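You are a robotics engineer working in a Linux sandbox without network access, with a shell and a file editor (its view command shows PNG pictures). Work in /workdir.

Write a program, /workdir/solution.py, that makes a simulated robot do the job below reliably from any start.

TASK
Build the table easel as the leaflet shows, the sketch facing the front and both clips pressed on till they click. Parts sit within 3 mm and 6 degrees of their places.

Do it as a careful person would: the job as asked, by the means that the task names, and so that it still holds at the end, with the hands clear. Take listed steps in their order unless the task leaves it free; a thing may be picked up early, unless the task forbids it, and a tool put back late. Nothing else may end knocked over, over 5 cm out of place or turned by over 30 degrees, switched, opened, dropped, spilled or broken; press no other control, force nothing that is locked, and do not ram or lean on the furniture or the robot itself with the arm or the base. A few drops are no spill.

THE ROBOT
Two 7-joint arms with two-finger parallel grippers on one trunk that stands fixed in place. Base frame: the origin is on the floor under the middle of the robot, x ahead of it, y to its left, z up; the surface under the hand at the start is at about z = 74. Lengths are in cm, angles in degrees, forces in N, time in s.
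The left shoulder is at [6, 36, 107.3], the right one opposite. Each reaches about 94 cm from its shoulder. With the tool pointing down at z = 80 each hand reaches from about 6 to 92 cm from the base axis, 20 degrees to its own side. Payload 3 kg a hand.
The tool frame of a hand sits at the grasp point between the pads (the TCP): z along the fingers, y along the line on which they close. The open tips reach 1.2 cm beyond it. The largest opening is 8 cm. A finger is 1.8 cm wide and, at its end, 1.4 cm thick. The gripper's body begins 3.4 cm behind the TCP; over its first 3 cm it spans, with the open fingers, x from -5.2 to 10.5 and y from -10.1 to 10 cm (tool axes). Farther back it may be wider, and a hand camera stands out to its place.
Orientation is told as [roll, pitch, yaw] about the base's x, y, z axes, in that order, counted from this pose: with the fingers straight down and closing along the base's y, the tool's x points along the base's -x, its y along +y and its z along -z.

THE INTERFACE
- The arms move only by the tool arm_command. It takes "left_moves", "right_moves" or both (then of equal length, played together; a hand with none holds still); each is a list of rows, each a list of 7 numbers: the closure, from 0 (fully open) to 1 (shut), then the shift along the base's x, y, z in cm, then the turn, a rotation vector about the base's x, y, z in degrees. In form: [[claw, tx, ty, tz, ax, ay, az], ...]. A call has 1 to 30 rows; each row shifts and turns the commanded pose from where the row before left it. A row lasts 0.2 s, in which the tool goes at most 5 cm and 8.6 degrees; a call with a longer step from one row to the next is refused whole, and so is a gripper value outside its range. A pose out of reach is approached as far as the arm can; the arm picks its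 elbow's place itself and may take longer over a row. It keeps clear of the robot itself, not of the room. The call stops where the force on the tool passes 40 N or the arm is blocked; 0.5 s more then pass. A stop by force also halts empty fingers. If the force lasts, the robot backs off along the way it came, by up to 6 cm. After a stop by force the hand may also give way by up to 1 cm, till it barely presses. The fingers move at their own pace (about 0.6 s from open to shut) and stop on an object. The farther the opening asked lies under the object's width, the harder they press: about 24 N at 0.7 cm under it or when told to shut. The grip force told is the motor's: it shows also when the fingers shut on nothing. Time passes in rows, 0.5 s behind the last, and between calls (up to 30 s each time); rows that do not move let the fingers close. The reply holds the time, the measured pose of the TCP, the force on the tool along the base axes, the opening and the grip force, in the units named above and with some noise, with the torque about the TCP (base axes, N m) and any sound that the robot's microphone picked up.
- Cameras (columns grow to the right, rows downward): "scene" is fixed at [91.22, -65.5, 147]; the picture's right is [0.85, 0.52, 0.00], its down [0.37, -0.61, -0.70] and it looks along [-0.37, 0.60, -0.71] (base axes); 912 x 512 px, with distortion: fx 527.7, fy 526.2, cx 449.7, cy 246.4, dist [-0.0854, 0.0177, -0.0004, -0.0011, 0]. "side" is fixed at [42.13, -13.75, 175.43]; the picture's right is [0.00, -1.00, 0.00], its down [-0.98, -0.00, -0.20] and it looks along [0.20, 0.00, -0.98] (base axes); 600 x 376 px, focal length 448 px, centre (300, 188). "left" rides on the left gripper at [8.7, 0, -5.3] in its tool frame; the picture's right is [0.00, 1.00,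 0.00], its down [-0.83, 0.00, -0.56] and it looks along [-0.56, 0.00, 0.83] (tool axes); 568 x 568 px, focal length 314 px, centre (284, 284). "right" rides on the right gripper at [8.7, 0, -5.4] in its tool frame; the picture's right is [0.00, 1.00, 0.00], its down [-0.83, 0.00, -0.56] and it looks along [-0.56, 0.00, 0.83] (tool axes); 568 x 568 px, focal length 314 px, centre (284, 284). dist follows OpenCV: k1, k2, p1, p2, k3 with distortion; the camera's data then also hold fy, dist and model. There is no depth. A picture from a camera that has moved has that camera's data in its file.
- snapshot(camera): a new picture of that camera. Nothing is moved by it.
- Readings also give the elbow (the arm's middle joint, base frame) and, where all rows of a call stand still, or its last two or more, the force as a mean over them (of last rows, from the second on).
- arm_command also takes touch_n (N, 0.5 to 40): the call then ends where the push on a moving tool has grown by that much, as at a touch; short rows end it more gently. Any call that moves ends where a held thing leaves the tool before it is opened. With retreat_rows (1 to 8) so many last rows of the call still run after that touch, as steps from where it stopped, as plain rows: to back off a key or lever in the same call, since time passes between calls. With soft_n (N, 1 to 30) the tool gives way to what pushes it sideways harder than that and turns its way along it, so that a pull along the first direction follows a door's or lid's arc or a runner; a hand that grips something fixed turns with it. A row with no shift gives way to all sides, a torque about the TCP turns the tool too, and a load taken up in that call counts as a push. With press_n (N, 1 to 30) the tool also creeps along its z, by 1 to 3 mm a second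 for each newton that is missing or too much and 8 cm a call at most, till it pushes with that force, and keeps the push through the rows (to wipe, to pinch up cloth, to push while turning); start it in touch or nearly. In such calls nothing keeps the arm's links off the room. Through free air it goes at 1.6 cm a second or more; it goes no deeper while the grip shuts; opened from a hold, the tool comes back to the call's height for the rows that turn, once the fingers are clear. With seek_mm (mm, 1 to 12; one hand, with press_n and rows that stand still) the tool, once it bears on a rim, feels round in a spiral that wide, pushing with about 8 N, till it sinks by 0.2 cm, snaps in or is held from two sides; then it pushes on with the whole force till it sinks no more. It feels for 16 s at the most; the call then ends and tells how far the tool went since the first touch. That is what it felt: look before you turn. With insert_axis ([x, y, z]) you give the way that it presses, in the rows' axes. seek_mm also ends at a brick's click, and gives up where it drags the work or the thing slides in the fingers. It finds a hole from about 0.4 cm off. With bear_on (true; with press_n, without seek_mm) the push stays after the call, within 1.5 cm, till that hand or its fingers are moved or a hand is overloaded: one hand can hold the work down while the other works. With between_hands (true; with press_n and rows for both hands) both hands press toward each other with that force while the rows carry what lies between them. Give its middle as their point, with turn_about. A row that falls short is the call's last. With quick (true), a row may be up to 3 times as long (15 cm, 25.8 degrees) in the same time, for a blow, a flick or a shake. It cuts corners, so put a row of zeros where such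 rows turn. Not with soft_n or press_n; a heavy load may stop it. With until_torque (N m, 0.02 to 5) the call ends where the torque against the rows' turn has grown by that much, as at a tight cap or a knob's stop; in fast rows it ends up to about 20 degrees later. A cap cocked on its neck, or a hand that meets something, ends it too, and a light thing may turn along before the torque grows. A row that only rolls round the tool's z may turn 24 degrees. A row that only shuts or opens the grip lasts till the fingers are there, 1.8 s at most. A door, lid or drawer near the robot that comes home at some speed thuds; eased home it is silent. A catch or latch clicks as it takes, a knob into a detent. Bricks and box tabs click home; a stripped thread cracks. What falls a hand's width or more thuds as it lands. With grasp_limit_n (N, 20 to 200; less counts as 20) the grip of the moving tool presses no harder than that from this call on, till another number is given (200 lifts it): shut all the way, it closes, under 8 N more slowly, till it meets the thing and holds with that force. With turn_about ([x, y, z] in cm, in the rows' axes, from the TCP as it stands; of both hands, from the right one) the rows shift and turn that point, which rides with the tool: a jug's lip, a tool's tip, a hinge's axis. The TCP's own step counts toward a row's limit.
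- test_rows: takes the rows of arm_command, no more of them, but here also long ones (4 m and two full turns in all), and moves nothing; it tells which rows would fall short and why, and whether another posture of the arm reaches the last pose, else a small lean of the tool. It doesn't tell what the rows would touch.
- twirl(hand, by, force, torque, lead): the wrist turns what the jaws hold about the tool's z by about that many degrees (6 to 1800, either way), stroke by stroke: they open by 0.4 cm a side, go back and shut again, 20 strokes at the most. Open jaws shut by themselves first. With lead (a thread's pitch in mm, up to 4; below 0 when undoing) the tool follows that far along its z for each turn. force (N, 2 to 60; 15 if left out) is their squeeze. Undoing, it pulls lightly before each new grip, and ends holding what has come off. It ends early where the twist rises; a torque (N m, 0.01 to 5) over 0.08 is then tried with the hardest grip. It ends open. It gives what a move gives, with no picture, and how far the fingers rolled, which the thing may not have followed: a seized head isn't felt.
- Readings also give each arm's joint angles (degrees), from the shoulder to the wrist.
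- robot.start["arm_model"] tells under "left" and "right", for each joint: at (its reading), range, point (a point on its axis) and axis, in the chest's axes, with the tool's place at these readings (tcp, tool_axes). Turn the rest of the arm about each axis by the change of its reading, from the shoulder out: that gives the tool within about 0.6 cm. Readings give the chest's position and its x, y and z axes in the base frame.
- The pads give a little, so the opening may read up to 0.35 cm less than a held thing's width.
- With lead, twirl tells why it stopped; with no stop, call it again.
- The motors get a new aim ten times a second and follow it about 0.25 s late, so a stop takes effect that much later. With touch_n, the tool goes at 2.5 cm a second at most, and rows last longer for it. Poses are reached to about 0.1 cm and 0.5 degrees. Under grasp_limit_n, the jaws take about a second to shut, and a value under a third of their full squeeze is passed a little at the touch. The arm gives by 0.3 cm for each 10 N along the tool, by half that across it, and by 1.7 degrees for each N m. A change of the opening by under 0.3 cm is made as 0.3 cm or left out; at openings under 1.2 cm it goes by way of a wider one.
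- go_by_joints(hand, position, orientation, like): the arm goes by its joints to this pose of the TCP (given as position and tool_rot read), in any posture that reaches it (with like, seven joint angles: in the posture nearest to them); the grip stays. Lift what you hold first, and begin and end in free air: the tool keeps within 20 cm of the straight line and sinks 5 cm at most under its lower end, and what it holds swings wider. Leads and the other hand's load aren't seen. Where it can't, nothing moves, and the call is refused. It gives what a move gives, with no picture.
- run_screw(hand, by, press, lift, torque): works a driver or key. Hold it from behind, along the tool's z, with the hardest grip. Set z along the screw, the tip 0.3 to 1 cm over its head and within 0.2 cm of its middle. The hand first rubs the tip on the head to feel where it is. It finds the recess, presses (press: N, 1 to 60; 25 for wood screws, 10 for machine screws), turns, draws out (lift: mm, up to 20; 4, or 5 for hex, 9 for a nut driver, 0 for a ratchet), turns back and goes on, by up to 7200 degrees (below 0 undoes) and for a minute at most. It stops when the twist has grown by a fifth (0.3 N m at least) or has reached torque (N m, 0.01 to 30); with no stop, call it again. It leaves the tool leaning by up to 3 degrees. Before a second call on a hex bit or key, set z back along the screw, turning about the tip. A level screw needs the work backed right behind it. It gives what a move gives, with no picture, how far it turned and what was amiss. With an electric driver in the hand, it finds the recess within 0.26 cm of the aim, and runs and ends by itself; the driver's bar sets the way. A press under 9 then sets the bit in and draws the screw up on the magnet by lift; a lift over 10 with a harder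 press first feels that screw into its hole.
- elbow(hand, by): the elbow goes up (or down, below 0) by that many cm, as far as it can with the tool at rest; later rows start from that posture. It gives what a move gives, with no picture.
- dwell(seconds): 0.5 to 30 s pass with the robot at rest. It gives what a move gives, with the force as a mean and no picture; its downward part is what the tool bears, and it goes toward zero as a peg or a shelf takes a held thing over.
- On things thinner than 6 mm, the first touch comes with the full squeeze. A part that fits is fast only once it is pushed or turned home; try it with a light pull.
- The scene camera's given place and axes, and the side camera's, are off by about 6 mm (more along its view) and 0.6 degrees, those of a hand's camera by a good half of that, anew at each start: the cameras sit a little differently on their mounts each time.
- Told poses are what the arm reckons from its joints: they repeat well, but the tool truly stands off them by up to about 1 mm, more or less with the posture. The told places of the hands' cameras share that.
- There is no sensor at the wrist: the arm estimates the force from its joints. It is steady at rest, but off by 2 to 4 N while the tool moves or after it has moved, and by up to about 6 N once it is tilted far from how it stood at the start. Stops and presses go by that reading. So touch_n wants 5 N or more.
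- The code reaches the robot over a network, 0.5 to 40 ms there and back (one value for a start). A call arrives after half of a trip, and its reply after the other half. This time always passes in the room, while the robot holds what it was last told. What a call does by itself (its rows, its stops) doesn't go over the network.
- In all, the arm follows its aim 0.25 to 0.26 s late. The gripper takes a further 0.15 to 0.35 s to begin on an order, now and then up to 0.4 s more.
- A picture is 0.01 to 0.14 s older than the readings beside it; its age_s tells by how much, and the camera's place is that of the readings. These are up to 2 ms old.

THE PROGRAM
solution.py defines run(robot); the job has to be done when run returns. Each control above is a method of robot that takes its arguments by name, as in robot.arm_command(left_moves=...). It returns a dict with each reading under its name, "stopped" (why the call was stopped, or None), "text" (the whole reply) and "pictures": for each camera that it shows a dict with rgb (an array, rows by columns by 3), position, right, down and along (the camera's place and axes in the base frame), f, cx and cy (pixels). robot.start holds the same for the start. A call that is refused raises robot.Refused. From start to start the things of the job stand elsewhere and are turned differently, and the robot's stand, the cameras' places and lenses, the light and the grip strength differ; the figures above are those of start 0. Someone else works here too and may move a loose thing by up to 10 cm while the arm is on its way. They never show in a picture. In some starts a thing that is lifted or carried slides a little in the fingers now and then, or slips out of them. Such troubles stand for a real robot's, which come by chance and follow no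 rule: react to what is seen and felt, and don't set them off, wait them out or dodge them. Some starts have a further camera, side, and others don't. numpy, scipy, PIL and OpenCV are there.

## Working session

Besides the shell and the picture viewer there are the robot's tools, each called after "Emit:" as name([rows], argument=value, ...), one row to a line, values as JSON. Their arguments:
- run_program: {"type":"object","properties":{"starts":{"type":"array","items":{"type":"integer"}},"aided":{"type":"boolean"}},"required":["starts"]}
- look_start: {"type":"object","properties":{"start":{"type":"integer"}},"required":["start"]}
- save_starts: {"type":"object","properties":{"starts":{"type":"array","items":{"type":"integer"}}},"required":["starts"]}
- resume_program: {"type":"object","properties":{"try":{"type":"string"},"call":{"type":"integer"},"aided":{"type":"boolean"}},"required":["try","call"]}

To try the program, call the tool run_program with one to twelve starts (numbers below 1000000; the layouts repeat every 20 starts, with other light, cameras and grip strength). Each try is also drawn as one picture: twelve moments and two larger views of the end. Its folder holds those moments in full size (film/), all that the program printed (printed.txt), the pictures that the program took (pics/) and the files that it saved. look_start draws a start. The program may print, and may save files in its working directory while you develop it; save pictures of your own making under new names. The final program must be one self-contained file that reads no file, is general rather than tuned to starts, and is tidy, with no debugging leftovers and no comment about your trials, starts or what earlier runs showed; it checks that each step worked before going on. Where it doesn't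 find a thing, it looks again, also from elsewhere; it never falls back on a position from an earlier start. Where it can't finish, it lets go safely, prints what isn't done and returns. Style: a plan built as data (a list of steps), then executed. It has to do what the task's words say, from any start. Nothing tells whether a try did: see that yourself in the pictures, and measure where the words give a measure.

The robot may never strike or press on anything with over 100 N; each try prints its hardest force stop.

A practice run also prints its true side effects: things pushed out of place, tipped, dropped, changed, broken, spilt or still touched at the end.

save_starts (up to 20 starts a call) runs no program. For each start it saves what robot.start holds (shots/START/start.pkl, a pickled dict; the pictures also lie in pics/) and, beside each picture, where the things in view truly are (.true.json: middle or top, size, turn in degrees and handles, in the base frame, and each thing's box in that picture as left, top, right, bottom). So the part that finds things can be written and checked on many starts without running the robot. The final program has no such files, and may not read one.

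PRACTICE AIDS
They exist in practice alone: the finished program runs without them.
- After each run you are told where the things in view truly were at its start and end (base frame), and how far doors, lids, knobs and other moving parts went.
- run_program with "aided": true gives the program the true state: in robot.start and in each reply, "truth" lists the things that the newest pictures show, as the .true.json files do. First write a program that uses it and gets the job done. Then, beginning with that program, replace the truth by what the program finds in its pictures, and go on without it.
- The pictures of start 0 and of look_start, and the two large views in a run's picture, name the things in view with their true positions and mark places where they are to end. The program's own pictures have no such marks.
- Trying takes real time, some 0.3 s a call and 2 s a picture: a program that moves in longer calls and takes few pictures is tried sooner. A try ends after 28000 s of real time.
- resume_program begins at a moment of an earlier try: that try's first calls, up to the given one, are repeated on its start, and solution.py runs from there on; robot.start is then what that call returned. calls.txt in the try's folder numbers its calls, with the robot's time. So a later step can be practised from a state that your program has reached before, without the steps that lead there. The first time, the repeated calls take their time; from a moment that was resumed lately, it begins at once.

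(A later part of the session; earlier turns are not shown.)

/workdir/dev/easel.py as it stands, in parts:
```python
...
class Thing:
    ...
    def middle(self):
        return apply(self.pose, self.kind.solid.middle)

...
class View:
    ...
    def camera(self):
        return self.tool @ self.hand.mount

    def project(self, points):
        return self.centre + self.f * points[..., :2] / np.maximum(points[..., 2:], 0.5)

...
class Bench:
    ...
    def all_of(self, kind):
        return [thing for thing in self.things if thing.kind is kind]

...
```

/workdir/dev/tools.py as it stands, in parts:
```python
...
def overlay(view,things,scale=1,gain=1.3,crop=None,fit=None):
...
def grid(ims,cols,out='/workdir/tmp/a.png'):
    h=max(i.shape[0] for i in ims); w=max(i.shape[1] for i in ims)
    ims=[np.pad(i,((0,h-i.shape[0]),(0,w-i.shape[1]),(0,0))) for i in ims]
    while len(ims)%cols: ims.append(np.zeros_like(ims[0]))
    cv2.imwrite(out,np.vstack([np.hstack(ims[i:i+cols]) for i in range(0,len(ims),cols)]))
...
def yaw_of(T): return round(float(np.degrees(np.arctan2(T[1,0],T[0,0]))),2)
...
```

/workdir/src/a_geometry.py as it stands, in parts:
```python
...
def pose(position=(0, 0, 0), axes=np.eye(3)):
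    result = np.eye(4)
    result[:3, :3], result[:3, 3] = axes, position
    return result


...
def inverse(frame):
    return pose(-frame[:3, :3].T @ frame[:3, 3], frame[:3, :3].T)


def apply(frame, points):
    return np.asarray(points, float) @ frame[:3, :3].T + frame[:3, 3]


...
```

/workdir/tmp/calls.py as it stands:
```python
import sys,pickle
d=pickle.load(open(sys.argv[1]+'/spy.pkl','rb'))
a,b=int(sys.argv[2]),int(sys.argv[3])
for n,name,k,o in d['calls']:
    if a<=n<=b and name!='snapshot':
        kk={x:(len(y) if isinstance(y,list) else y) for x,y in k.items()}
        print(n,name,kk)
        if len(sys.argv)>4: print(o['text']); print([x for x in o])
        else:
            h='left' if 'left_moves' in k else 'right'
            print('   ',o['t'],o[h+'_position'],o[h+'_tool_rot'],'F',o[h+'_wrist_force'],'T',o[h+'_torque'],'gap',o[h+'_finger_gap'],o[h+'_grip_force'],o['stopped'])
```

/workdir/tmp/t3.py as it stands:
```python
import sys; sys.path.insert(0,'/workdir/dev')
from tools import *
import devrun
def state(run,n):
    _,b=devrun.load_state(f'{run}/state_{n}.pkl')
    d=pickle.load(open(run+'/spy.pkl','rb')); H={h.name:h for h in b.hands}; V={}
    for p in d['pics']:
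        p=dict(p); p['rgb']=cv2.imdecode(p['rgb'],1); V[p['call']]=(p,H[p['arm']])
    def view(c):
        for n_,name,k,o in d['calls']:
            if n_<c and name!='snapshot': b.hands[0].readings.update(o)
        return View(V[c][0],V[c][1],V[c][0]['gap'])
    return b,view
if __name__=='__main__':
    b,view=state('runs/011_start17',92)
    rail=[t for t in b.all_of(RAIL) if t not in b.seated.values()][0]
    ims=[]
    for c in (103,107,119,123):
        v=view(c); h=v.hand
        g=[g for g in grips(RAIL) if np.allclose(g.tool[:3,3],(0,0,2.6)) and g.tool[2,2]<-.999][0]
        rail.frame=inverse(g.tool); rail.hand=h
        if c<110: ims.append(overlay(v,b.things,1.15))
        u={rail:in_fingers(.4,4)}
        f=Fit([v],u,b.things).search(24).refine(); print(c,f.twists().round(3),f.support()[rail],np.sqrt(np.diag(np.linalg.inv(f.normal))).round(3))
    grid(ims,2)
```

View /workdir/tmp/a.png

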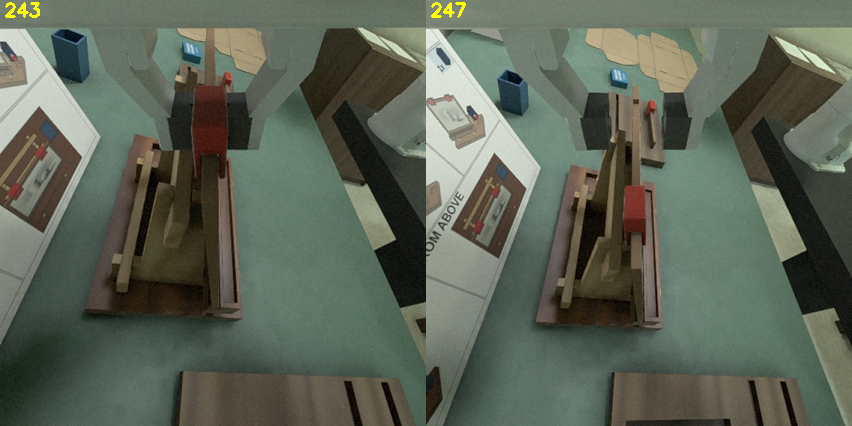

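```bash
cd /workdir && cat > tmp/t5.py <<'E'
import sys; sys.path.insert(0,'/workdir/tmp')
from t3 import *
run='runs/021_start2'
d=pickle.load(open(run+'/spy.pkl','rb')); print([p['call'] for p in d['pics'] if p['call']>195])
b,view=state(run,336)
ims=[]
for c in map(int,sys.argv[1].split(',')):
    v=view(c); ims.append(overlay(v,[],float(sys.argv[2])))
grid(ims,int(sys.argv[3]))
E
python tmp/t5.py 203,206,223,226,229,235,284,287,336 0.75 3
```

```text
[196, 200, 203, 206, 212, 214, 216, 219, 223, 226, 229, 235, 237, 239, 243, 247, 250, 253, 258, 260, 262, 264, 268, 269, 272, 273, 276, 277, 280, 281, 284, 287, 293, 295, 297, 301, 305, 308, 311, 318, 320, 322, 326, 328, 332, 336, 338, 341, 347, 349, 351, 354, 358]
```

View /workdir/tmp/a.png

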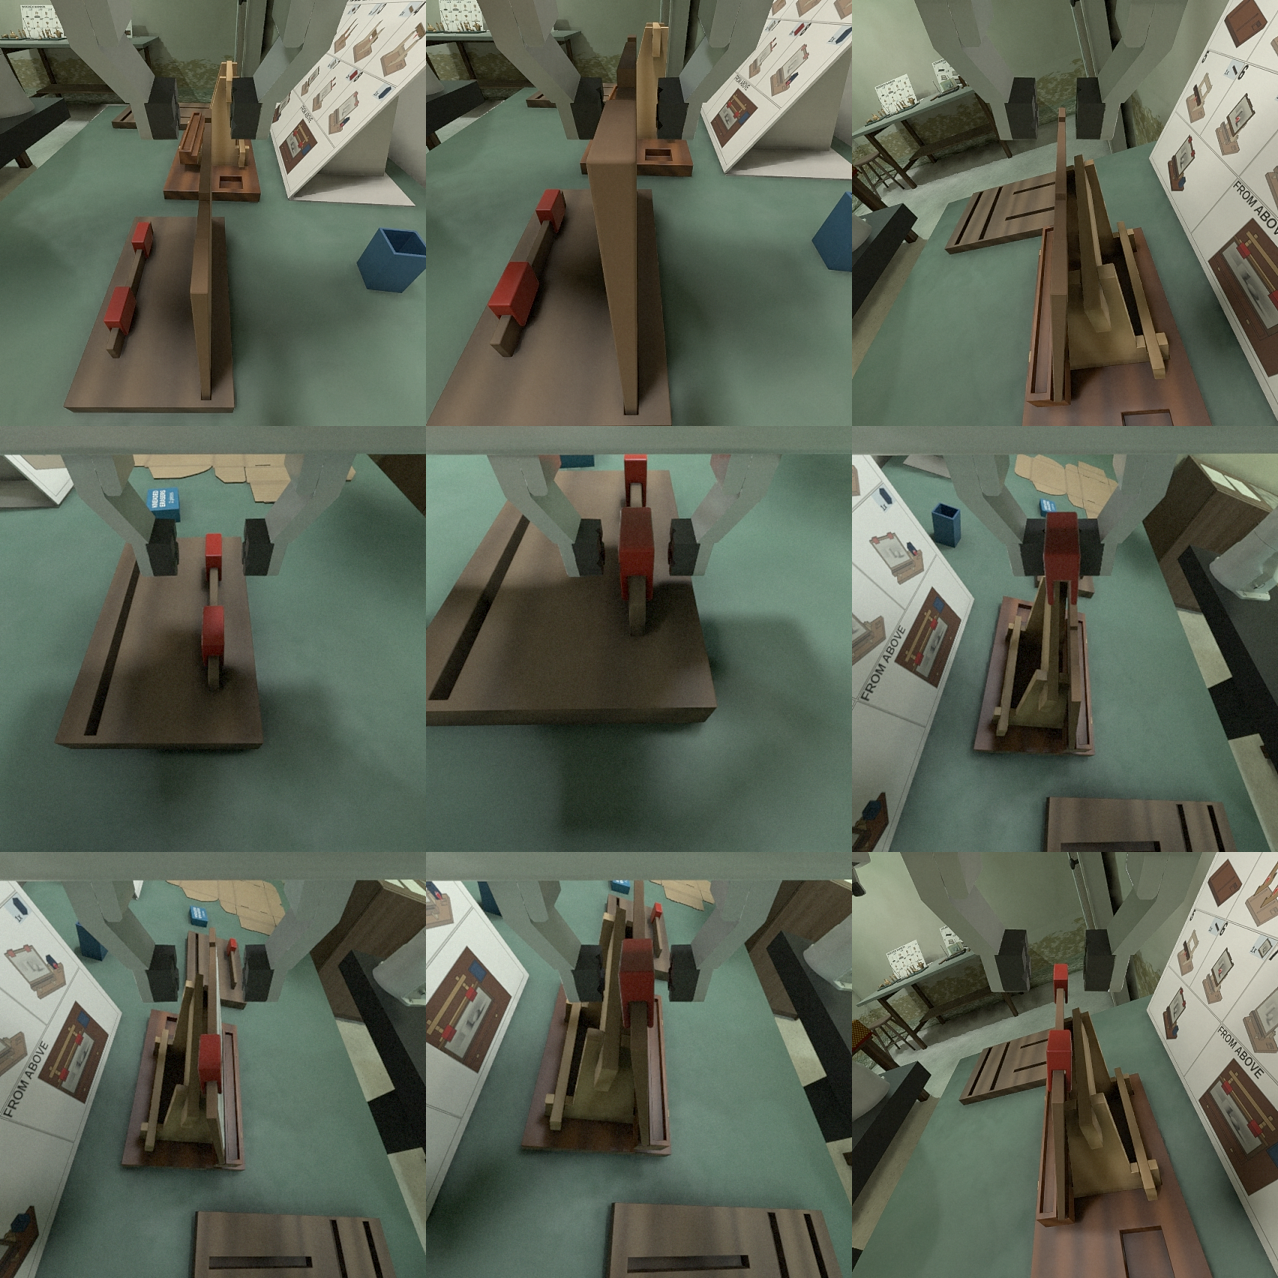

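```bash
cd /workdir && cat > tmp/t5.py <<'E'
import sys; sys.path.insert(0,'/workdir/tmp')
from t3 import *
run='runs/021_start2'
b,view=state(run,281)
board=b.all_of(BOARD)[0]
def rect(v,frame,xr,zr,y,res=50):
    xs=np.arange(*xr,1/res); zs=np.arange(zr[1],zr[0],-1/res)
    P=np.stack(np.broadcast_arrays(xs[None],y,zs[:,None]),-1)
    px=v.project(apply(inverse(v.camera())@frame,P))
    im=cv2.remap(v.rgb,px.astype(np.float32),None,cv2.INTER_CUBIC); im=np.clip(255*(np.clip(im,0,255)/255)**(1/1.4),0,255).astype(np.uint8)[:,:,::-1].copy()
    for x in range(int(xr[0])+1,int(xr[1])+1): u=int((x-xr[0])*res); cv2.line(im,(u,0),(u,12),(0,255,255),1); cv2.putText(im,str(x),(u+2,12),0,.4,(0,255,255))
    for z in np.arange(np.ceil(zr[0]),zr[1]): u=int((zr[1]-z)*res); cv2.line(im,(0,u),(10,u),(0,255,255),1); cv2.putText(im,'%g'%z,(2,u-2),0,.4,(0,255,255))
    return im
if __name__=='__main__':
    ims=[]
    for c in (258,260,262,264,268,269,272,273,276,277,280,281):
        v=view(c); cam=apply(inverse(board.pose),v.camera()[:3,3]); print(c,cam.round())
        if cam[1]<-12: im=rect(v,board.pose,(-10.5,10.5),(13,17.2),-0.3,60); cv2.putText(im,str(c),(600,40),0,.6,(0,0,255),2); ims.append(im)
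    grid(ims[:5],1)
E
python tmp/t5.py
```

```text
258 [ 34. -17.  29.]
260 [ 18. -19.  23.]
262 [ 35. -31.  17.]
264 [ 51. -18.  24.]
268 [-18. -37.  29.]
269 [ 34. -36.  30.]
272 [-17. -18.  36.]
273 [ 31. -17.  36.]
276 [-24. -21.  30.]
277 [ 39. -19.  31.]
280 [ -6. -22.  30.]
281 [ 21. -21.  30.]
```

View /workdir/tmp/a.png

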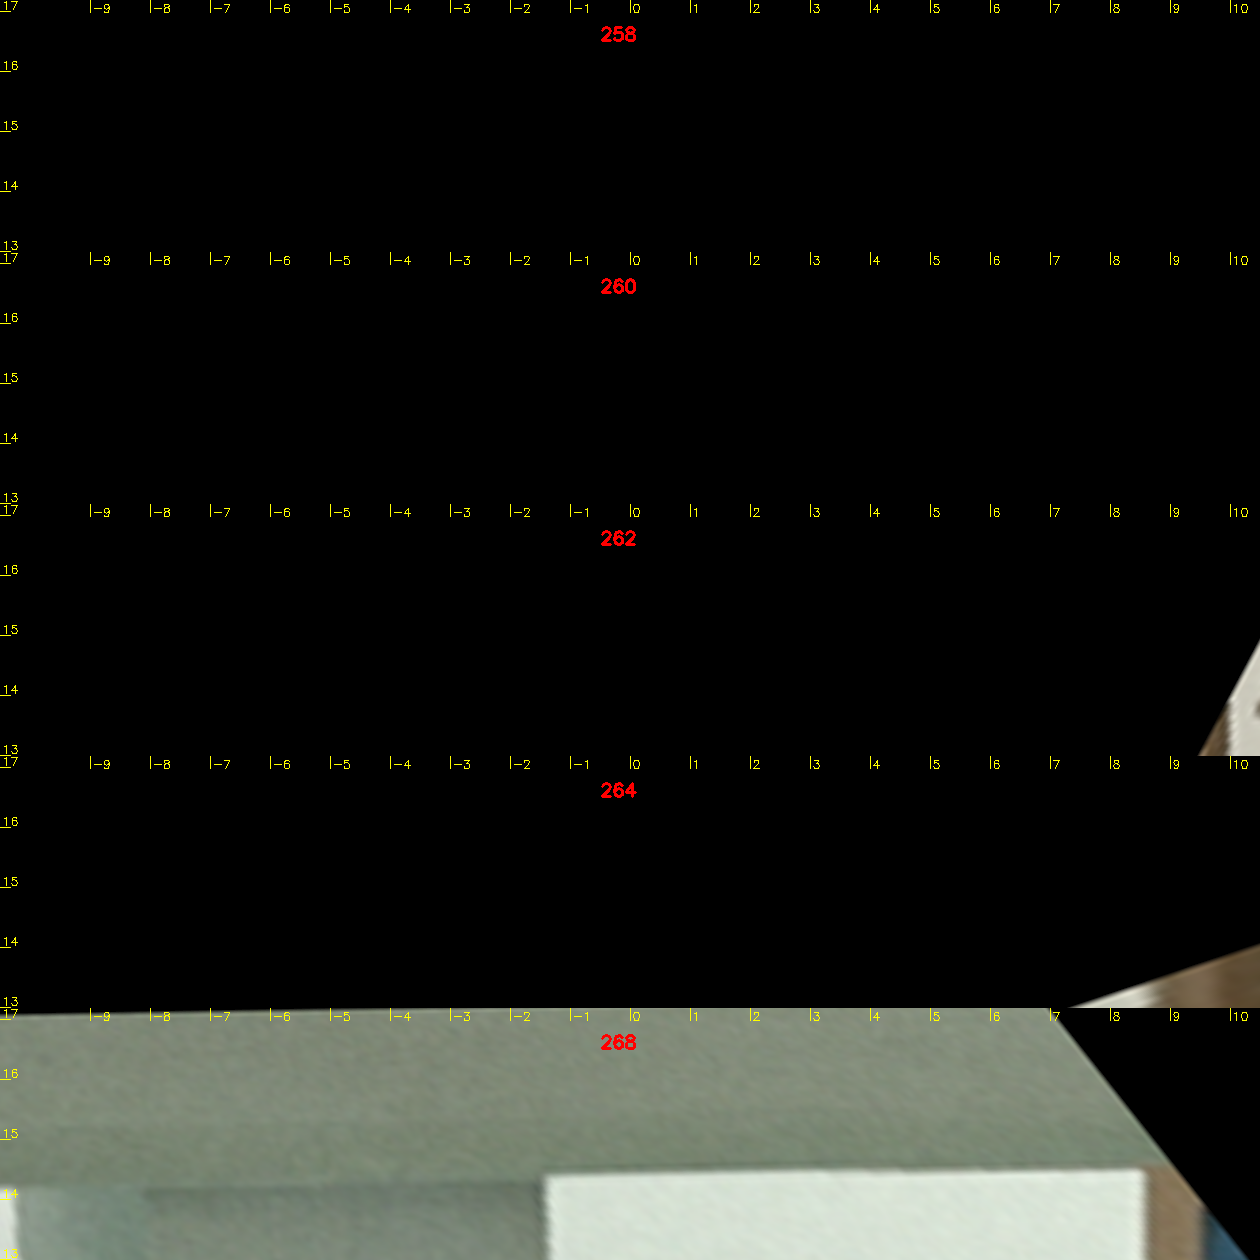

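```bash
cd /workdir && sed -i 's/for c in (258,260,262,264,268,269,272,273,276,277,280,281):/for c in (272,273,276,280,281):/' tmp/t5.py && python tmp/t5.py >/dev/null
```

```text
(no output)
```

View /workdir/tmp/a.png

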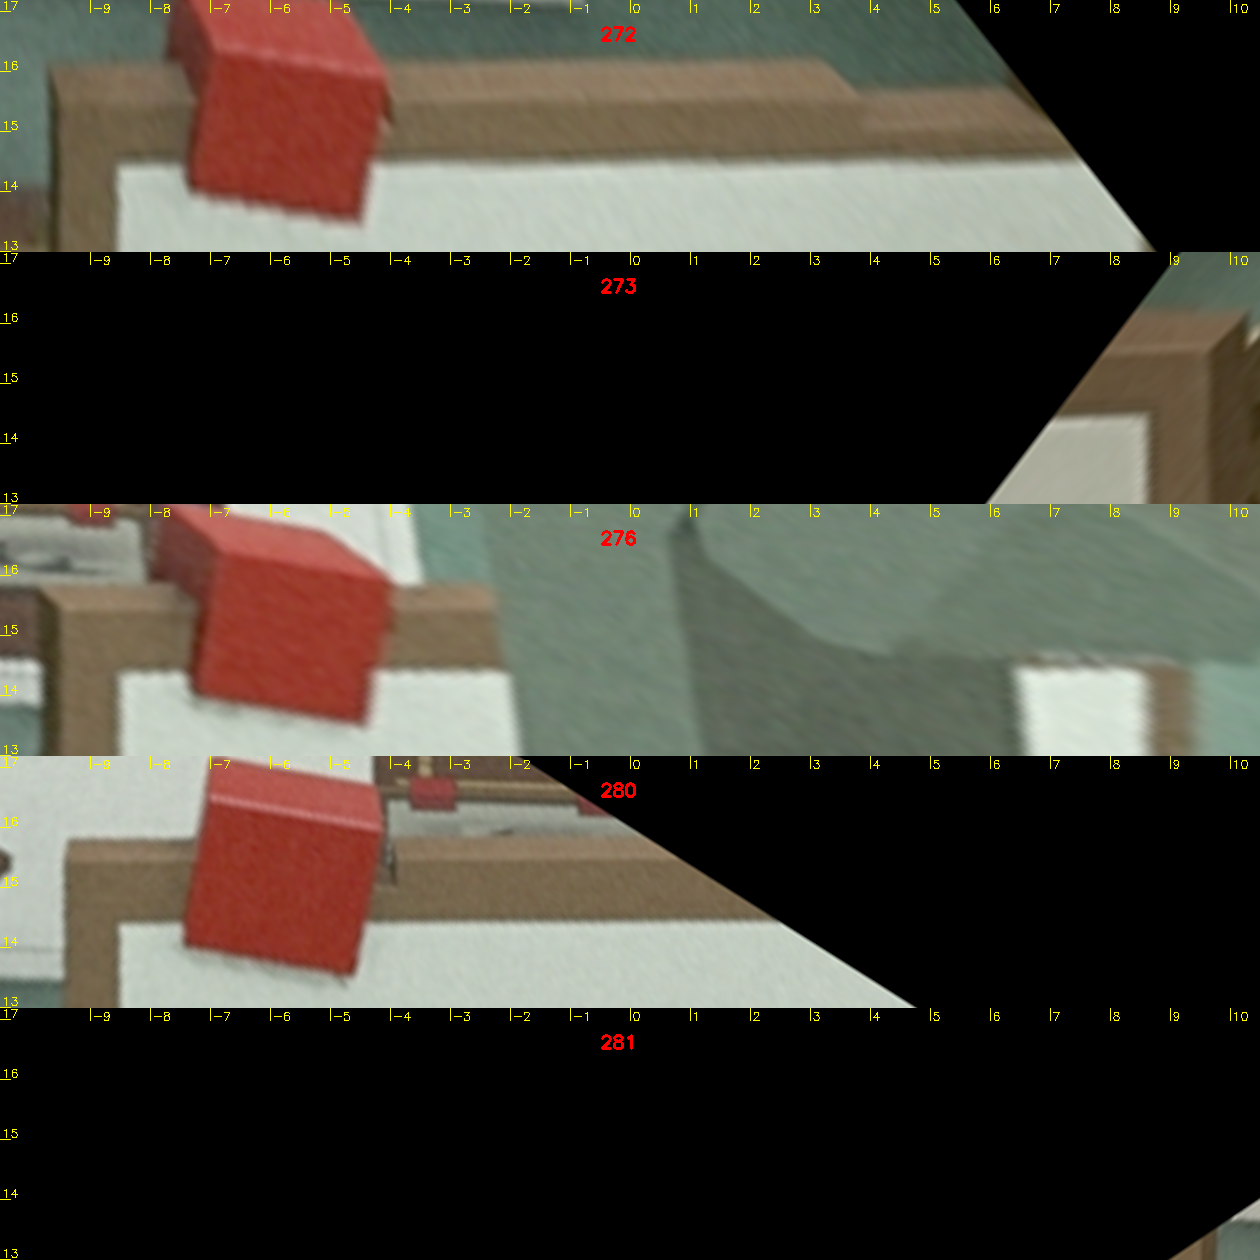

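```bash
cd /workdir && python - <<'E'
import json,glob
j=json.load(open(sorted(glob.glob('shots/2/pics/*.true.json'))[0])); j=j['things'] if isinstance(j,dict) else j
for t in j:
    if 'clip' in t['name'] or 'holder' in t['name'] or 'board' in t['name']: print(t)
E
cat > tmp/t7.py <<'E'
import sys; sys.path.insert(0,'/workdir/tmp')
from t3 import *
run='runs/021_start2'
b,view=state(run,223)
ims=[]
for c,crop in ((226,(240,240,340,380)),(229,(230,330,340,470)),(206,(370,150,480,290))):
    v=view(c); ims.append(overlay(v,[],4,crop=crop,gain=1.6)); 
for c,crop in ((226,(240,240,340,380)),(229,(230,330,340,470)),(206,(370,150,480,290))):
    v=view(c); ims.append(overlay(v,b.things,4,crop=crop,gain=1.6))
grid(ims,3)
for t in b.all_of(CLIP)+b.all_of(HOLDER): print(t.middle().round(2),yaw_of(t.pose))
E
python tmp/t7.py
```

```text
{'name': 'drawing board', 'centre': [67.4, -23.0, 82.2], 'size': [19.0, 0.6, 15.5], 'yaw': -89.0, 'tilt': 0, 'foot_top_z': [74.5, 90.0]}
{'name': 'board clip', 'centre': [60.2, -19.1, 77.9], 'size': [3.0, 1.3, 2.6], 'yaw': -89.0, 'tilt': 0, 'foot_top_z': [76.6, 79.2]}
{'name': 'board clip', 'centre': [60.3, -27.1, 77.9], 'size': [3.0, 1.3, 2.6], 'yaw': -89.0, 'tilt': 0, 'foot_top_z': [76.6, 79.2]}
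{'name': 'board holder', 'centre': [63.4, -23.0, 76.0], 'size': [20.0, 12.0, 4.0], 'yaw': -89.0, 'tilt': 0, 'foot_top_z': [74.0, 78.0]}
[ 60.27 -19.08  77.83] -89.28
[ 60.34 -27.07  77.79] -89.15
[ 63.47 -23.04  75.94] -89.55
```

View /workdir/tmp/a.png

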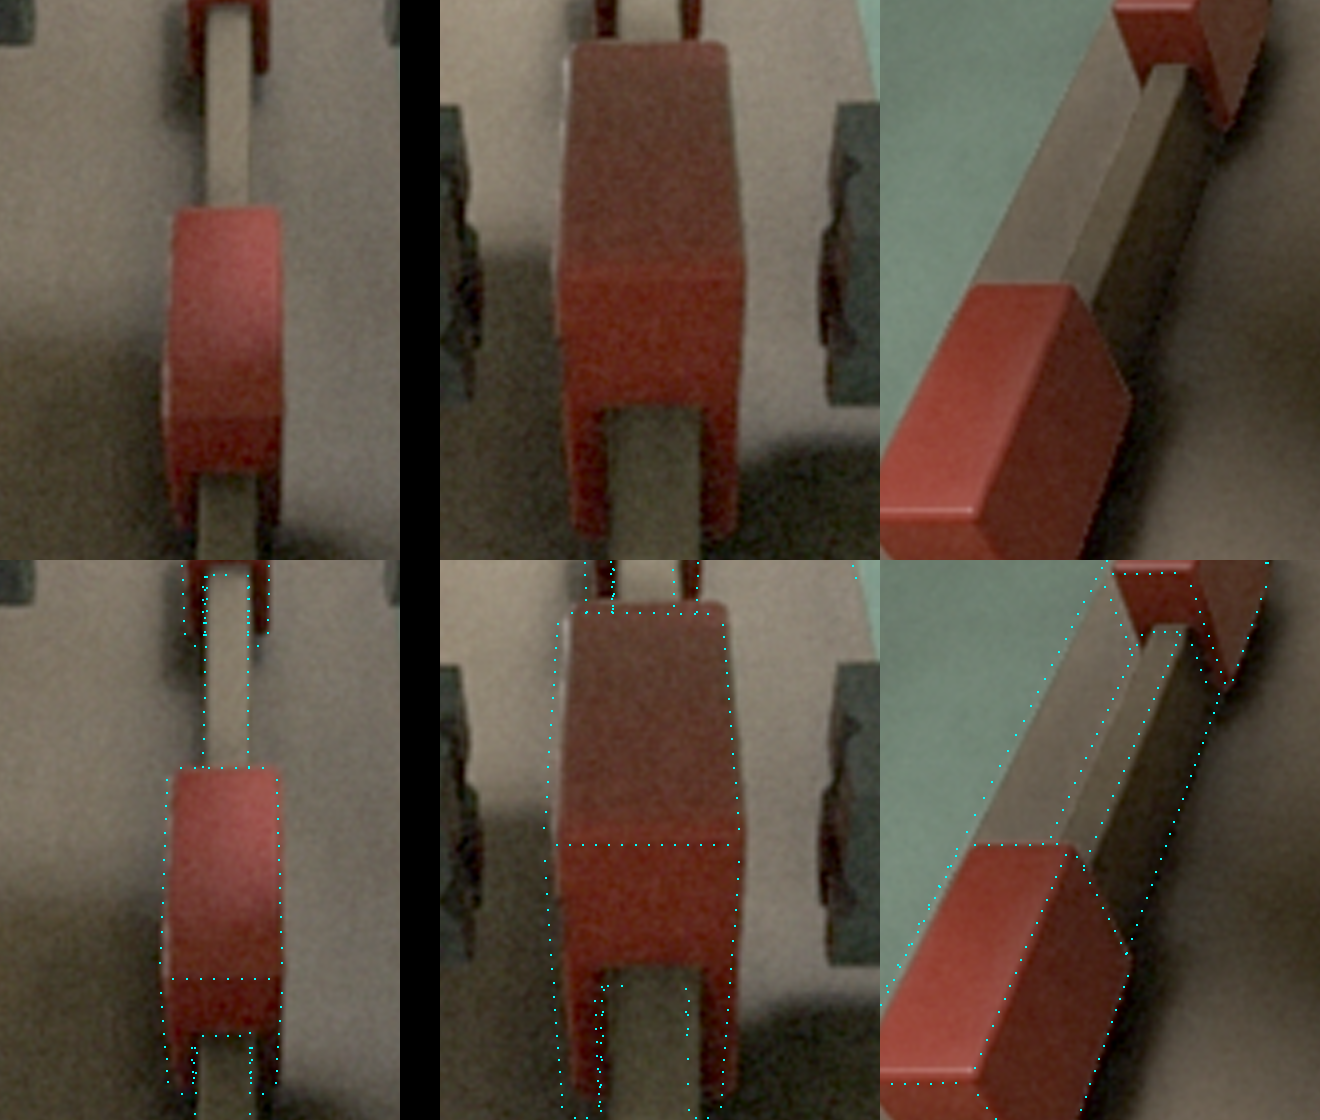

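```bash
cd /workdir && awk '$1>=69 && $1<=346' runs/021_start5/log.txt | grep 'way\|down\|released' | cut -c1-110; echo; awk '$1>=20 && $1<=110' runs/021_start13/log.txt | cut -c1-150 | grep -v 'relocate\|now\|miss'; echo; awk '$1>=40' runs/021_start17/log.txt | cut -c1-150 | grep -v '^ \|heard' | head -24
```

```text
69 107s released [0.02 -0.03 0.04 0.07 -0.04 -0.02]
69 107s way low rail right [-0.6 0 1.8] 0.9 0.16 [48.4 9.73 76.69] None
89 146s down True [-0.07 0.01 1.44 0.05 0.38 -0.08] [0.9 -0.2 1.5]
94 150s down True [-0.07 -0.07 1.4 -0.1 0.29 0.17] [-0.6 0.2 1.5]
99 153s down True [0.02 0.03 1.41 0.42 -0.01 0.29] [-2.4 1 1]
110 170s down True [0.08 -0.02 1.41 -0.15 0.32 0.18] [0.4 0.4 0.8]
115 174s down True [-0.12 0 1.4 0.22 0.41 0.1] [-1 0 2]
120 178s down True [0.09 -0.02 1.08 0.13 0.39 0.08] [0.2 -0.1 0.1]
130 195s down True [-0.05 -0.06 1.36 -0.19 -0.37 -0.36] [-0.1 0.5 2.5]
135 198s down True [0.07 0 1.38 0.08 0.4 0.1] [-0.7 0.3 1.7]
140 202s down True [-0.07 0 1.42 -0.2 0.08 0.05] [-3 1.2 2.2]
145 206s down True [-0.06 -0.07 1.46 0.26 0.23 0.16] [-1.3 0.1 2]
156 223s down True [0.09 -0.05 1.45 -0.01 -0.08 0.13] [-1.6 0.2 2]
161 227s down True [-0.19 -0.05 1.38 0.28 0.12 0.17] [-0.8 -0.4 0.8]
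166 230s down True [-0.09 0.15 1.49 -0.2 0.33 -0.53] [-0.7 0.8 -0.6]
177 250s down True [-0.01 0 0.04 0.2 0.11 0.18] [-0.6 -1.1 1.6]
182 254s released [0.03 0.01 -0.01 -0.12 0.22 0.04]
182 254s way top rail left [-0.6 0 2.6] 0.9 14.78 [45.93 9.8 87.05] None
200 284s down True [0.04 0 1.51 0.34 -0.37 0.1] [-1.7 -0.5 -0.4]
205 288s down True [0.04 -0.06 1.53 -0.14 0.12 -0.21] [-2.6 -0.8 1.1]
210 292s down True [-0.01 0.05 1.49 -0.05 -0.31 -0.43] [-1.3 -1 -0.5]
221 303s down True [0.14 0.02 1.5 0.22 -0.45 0.03] [-1 0 -0.3]
226 307s down True [-0.05 -0.02 1.52 -0.13 -0.32 -0.18] [-0.2 -0.3 -0.2]
231 311s down True [0.05 -0.03 1.56 0.08 0.26 -0.16] [-0.6 -2.3 -0.3]
236 314s down True [-0.11 -0.09 1.36 0.11 0.68 0.37] [-1.1 -1.6 0.5]
247 326s down True [0.06 -0.01 1.51 -0.1 -0.69 0.07] [-2 -1.4 0.3]
252 329s down True [0.15 0 1.53 0.04 -0.03 -0.34] [-2 -0.2 0.2]
257 333s down True [-0.11 0.12 1.61 -0.01 -0.02 0.17] [-2.1 -0.9 2.2]
262 336s down True [0 -0.15 1.54 -0.15 -0.04 0.1] [0 -0.4 -0.1]
273 348s down True [0.23 0.04 1.53 0.13 -0.16 -0.08] [0.3 -1.1 1.6]
278 351s down True [-0.19 -0.06 1.49 -0.16 -0.21 0.25] [-1.1 -1.4 1.7]
283 355s down True [0.07 0.15 1.51 -0.05 -0.05 -0.37] [-1.3 -2.7 -0.7]
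294 367s down True [0.06 0.03 1.7 -0.04 0.04 0.02] [-2.1 -0.4 0.9]
307 384s way top rail left [-0.59 -0.07 2.61] 0.9 18.15 [45.89 9.73 87.06] None
316 399s down True [-0.1 -0.01 1.52 0.06 0.35 0.21] [-1.1 -0.5 0.6]
321 403s down True [-0.01 -0.05 1.35 0.04 0.27 0.05] [-1.6 -0.4 -0.6]
326 407s down True [0.02 0.06 1.33 -0.13 0.91 0.27] [-3 -0.1 -0.3]
337 418s down True [0.07 0 1.39 0.26 0.41 -0.15] [-1.4 -1.1 -1.2]
342 424s down True [-0.13 0.02 -0.03 0.14 0.22 -0.09] [-1.6 0.5 0.7]

20 22s seeking base 0 False 0
20 22s seeking base 8 False 0.95
20 22s found base 0.95 [52.01 -8.54 74.99] [0 0 1]
20 22s seeking rack 0 False 0
20 22s seeking rack 8 False 0.78
20 22s found rack 0.78 [54.3 15.69 74.96] [0 0 1]
20 22s seeking holder 0 False 0
20 22s seeking holder 8 False 0.82
20 22s found holder 0.82 [56.17 -37.57 76.09] [0 0 1]
20 22s seeking side 6 False 0.88
20 22s found side 0.88 [59.43 11.87 82.17] [0 0 1]
20 22s seeking side 4 False 0.87
20 22s found side 0.87 [59.14 19.86 82.21] [0 0 1]
20 22s seeking board 3 False 0.88
20 22s found board 0.88 [59.54 -35.35 82.36] [0 0 1]
20 22s seeking clip 4 False 0.84
20 22s found clip 0.84 [51.28 -35.93 77.99] [0 -0.01 1]
20 22s seeking clip 3 False 0.83
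20 22s found clip 0.83 [55.67 -42.67 77.99] [0 -0.01 1]
20 22s seeking ledge 1 False 0.17
20 22s seeking ledge 14 False 0.83
20 22s found ledge 0.83 [36.5 -17.46 75.14] [0 0 1]
20 22s seeking rail 4 False 0.89
20 22s found rail 0.89 [49.3 15.52 76.25] [0 0 1]
20 22s seeking rail 3 False 0.02
20 22s seeking rail 14 False 0.88
20 22s found rail 0.88 [35.63 16.67 75.38] [0 0.01 1]
20 22s seeking cup 1 False 0
20 22s seeking cup 14 False 0.77
20 22s found cup 0.77 [40.34 -41.36 77.01] [0 0 1]
20 22s ==== left side
20 22s way left side right [0 0.7 12.3] 0.9 7.49 [50.22 -16.87 74.79] None
29 57s gripped 0.85 30.3 [0 1 0.7]
35 66s refit side 0.94 0.93 434 [0.03 -0.1 0] [-0.08 -0.27 -0.07]
35 66s measure (base (0.98 695))
37 68s measure (base (0.98 299))
39 72s down True [0.02 -0.05 0.08 0.23 -0.12 -0.19] [-0.2 0.2 2.4]
40 72s refit side 0.94 0.94 214 [0 -0.01 0] [0.35 0.05 0.17]
41 74s aside [-1.8 -2.2 -1.1]
46 79s measure (base (0.95 477))
46 79s refit side 0.98 0.98 121 [0.03 -0.09 0.03] [0.09 0.03 0.21]
46 79s released [0 0 0.02 0.03 0.11 -0.09]
46 79s ==== right side
46 79s way right side left [0 0.7 12.3] 0.9 0.19 [52.76 -5.11 74.95] None
54 93s gripped 0.88 30.3 [-1.6 0.8 1.8]
60 102s refit side 0.94 0.94 436 [-0.09 0 0.03] [-0.01 0.16 0.14]
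60 102s measure (base (0.83 659)) (side (0.92 350))
62 104s measure (base (0.79 407)) (side (0.95 183))
64 108s down False [-0.03 -0.07 0.04 -0.18 -0.09 0.25] [-2.1 1.9 5.5]
65 108s refit side 0.94 0.94 214 [0 0 0] [-0.08 -0.02 0.01]
66 110s aside [-0.1 -1 1.2]
71 115s measure (base (0.97 263)) (side (0.91 183))
71 115s refit side 1 1 135 [0.04 -0.02 0] [-0.05 -0.03 0.08]
71 115s released [0.03 -0.04 -0.01 0 0.01 -0.02]
71 115s ==== low rail
71 115s way low rail right [-0.6 0 1.8] 0.9 0.13 [46.86 -9.91 76.67] None
79 133s gripped 0.85 30 [-0.7 0.2 0.6]
85 139s refit rail 0.82 0.84 230 [0.05 -0.11 -0.11] [-0.39 -0.05 0.08]
85 139s measure (base (0.8 454)) (side (0.91 337)) (side (0.94 161))
87 142s measure (base (0.84 179)) (side (0.65 120)) (side (0 0))
89 147s down True [0.04 0 1.31 -0.18 0.13 0.16] [0.3 0.2 1.4]
90 147s refit rail 0.82 0.94 115 [0 -0.01 -0.01] [-0.1 0.88 0.07]
92 148s measure (base (0.82 116)) (side (0.62 115)) (side (1 21))
94 150s down True [-0.02 -0.05 1.29 0.3 1.12 -0.28] [0.3 0 1.6]
95 150s refit rail 0.92 0.93 119 [0 0 -0.01] [-0.05 0.03 0]
97 152s measure (base (0.79 115)) (side (0.72 114)) (side (1 19))
99 154s down True [0.04 0.05 1.29 0.12 0.78 0.05] [-0.1 -0.1 2.3]
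100 154s refit rail 0.97 0.97 119 [0 0 -0.01] [-0.02 0.37 0.04]
106 163s refit rail 0.85 0.84 240 [0.01 0 -0.06] [0.01 -0.02 -0.02]
106 163s measure (base (0.87 505)) (side (0.93 337)) (side (0.93 162))
108 166s measure (base (0.84 126)) (side (0.74 125)) (side (0 0))
110 171s down True [0.03 -0.03 1.3 0.31 1.01 -0.15] [0.3 1.7 2.6]

40 71s refit side 0.95 0.95 214 [0 0 0] [0.22 -0.17 -0.02]
40 71s now [-0.1 0.04 0.08 0.17 0.34 0.1]
41 72s aside [-0.2 3.2 1.1]
46 77s measure (base (0.98 451))
46 77s refit side 0.92 0.9 126 [-0.02 -0.03 -0.05] [0.42 0.04 0.1]
46 77s released [0 0.02 0.04 0.12 0.12 0.06]
46 77s ==== right side
46 77s way right side left [0 0.7 12.3] 0.9 0.29 [63.3 -3.32 74.83] None
48 79s relocate side 0.9 (0.94 139) [0.06 -0.02 0.02] [0.06 -0.12 0.05]
51 82s relocate side 0.93 (0.96 217) [0.01 0 0.04] [0.02 -0.03 0.13]
53 84s gripped 0.88 23.3 [-0.5 1.1 1.4]
59 92s refit side 0.72 0.71 462 [-0.08 -0.02 0] [-0.1 0.04 -0.34]
59 92s measure (base (0.82 713)) (side (0.89 337))
60 94s TROUBLE stopped in row 4 (left hand): the force on the tool passed its limit at 40 N (the readings are from after the stop); the commanded pose
63 97s Traceback (most recent call last):
easel.Trouble: stopped in row 4 (left hand): the force on the tool passed its limit at 40 N (the readings are from after the stop); the commanded pose
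During handling of the above exception, another exception occurred:
Traceback (most recent call last):
easel.Trouble: stopped in row 4 (left hand): the held thing left the tool; the commanded pose is now the measured one
63 97s real 154.82
```

```bash
cd /workdir && python - <<'E'
import sys; sys.path.insert(0,'/workdir/tmp')
from t3 import *
ims=[]
b,view=state('runs/021_start17',46)
for c in (51,57,59): ims.append(overlay(view(c),[],.75))
b,view=state('runs/021_start13',71)
for c in (71,83,85): ims.append(overlay(view(c),b.things,.75))
for t in b.things: print(t.kind.name,t.middle().round(2),yaw_of(t.pose),t.pose[2,:2].round(3))
grid(ims,3)
E
python tmp/calls.py runs/021_start17 53 62 | cut -c1-160;  python tmp/calls.py runs/021_start13 63 70 | cut -c1-160
```

```text
base [52.05 -8.49 75.08] 77.83 [ 0.002 -0.001]
rack [54.3  15.68 74.97] -88.0 [-0.003  0.001]
holder [ 56.19 -37.54  76.08] -56.73 [ 0.002 -0.002]
side [ 50.27 -16.83  82.36] 77.64 [0.004 0.   ]
side [52.83 -5.06 82.39] 77.82 [ 0.002 -0.001]
board [ 59.54 -35.33  82.37] -56.8 [-0.001  0.001]
clip [ 51.3  -35.91  77.99] -56.72 [ 0.    -0.015]
clip [ 55.71 -42.63  77.99] -57.39 [ 0.    -0.015]
ledge [ 36.52 -17.51  75.13] -95.26 [-0.    -0.002]
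rail [49.29 15.49 76.24] -88.04 [-0.001  0.003]
rail [35.64 16.64 75.4 ] 113.97 [0.    0.011]
cup [ 40.37 -41.33  77.03] 140.01 [0.    0.001]
53 arm_command {'left_moves': 1}
    84.5 [69.85, 21.11, 86.96] [0.4, 0.2, -178.7] F [-0.5, 1.1, 1.4] T [-0.09, -0.16, 0.08] gap 0.88 23.3 None
54 arm_command {'left_moves': 4}
    85.8 [69.89, 21.14, 88.81] [0.4, 0.1, -178.7] F [0.0, 0.6, -1.5] T [-0.11, 0.0, -0.05] gap 0.88 23.3 None
55 arm_command {'left_moves': 1}
    86.5 [69.82, 21.15, 90.29] [0.5, 0.1, -178.7] F [1.0, 1.3, -0.8] T [-0.22, 0.04, 0.02] gap 0.88 22.9 None
56 arm_command {'left_moves': 18}
    90.7 [64.13, -5.22, 94.14] [0.6, -0.1, -176.7] F [0.1, 0.8, 0.6] T [-0.12, 0.03, 0.05] gap 0.87 22.9 None
58 arm_command {'left_moves': 3}
    91.8 [64.03, -3.25, 90.53] [1.0, 0.0, -176.7] F [1.3, -1.2, 4.2] T [-0.15, 0.1, 0.01] gap 0.87 22.5 None
60 arm_command {'left_moves': 4}
    93.6 [64.24, -3.37, 90.25] [0.3, 0.9, -176.8] F [0.4, 0.8, 1.2] T [-0.12, 0.04, -0.03] gap 0.87 23.2 stopped in row 4 (left hand): the force on the tool pas
61 arm_command {'left_moves': 2}
    94.5 [64.19, -3.45, 90.25] [0.3, 0.9, -176.8] F [0.1, 0.8, 0.3] T [-0.15, 0.07, -0.03] gap 0.87 22.8 None
62 arm_command {'right_moves': 2}
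    95.4 [38.01, -43.03, 111.94] [0.0, 0.2, 0.1] F [0.7, 1.0, 0.2] T [-0.19, -0.11, 0.02] gap 8.0 0.0 None
63 arm_command {'left_moves': 1, 'touch_n': 15}
    104.4 [52.09, -4.91, 88.71] [0.2, 0.0, -11.8] F [-0.1, 1.8, 0.6] T [-0.21, 0.15, -0.03] gap 0.88 30.5 None
64 arm_command {'left_moves': 17, 'touch_n': 7}
    108.3 [52.09, -4.99, 87.21] [0.2, -0.1, -11.8] F [-2.1, 1.9, 5.5] T [-0.14, 0.01, -0.01] gap 0.88 30.4 None
66 arm_command {'left_moves': 5}
    109.9 [52.08, -4.8, 87.25] [-0.2, 0.0, -12.0] F [-0.1, -1.0, 1.2] T [-0.28, 0.16, -0.08] gap 0.85 30.3 None
67 arm_command {'left_moves': 3, 'touch_n': 7}
    111.0 [52.08, -4.85, 87.23] [0.1, -0.1, -12.0] F [-0.5, -0.4, 4.4] T [-0.1, 0.13, 0.12] gap 0.85 30.1 None
68 arm_command {'left_moves': 1}
    112.4 [52.09, -4.83, 87.24] [0.0, -0.1, -12.0] F [1.9, 0.2, 0.4] T [-0.02, 0.29, 0.04] gap 1.87 0.1 None
69 arm_command {'left_moves': 4}
    113.7 [52.06, -4.81, 89.44] [0.0, -0.1, -12.0] F [2.9, 1.2, -1.7] T [-0.06, 0.34, -0.03] gap 1.87 0.1 None
70 arm_command {'left_moves': 3}
    114.8 [52.12, -4.86, 92.91] [0.4, 0.2, -12.0] F [0.7, 0.6, -0.5] T [0.02, 0.07, 0.05] gap 1.87 0.1 None
```

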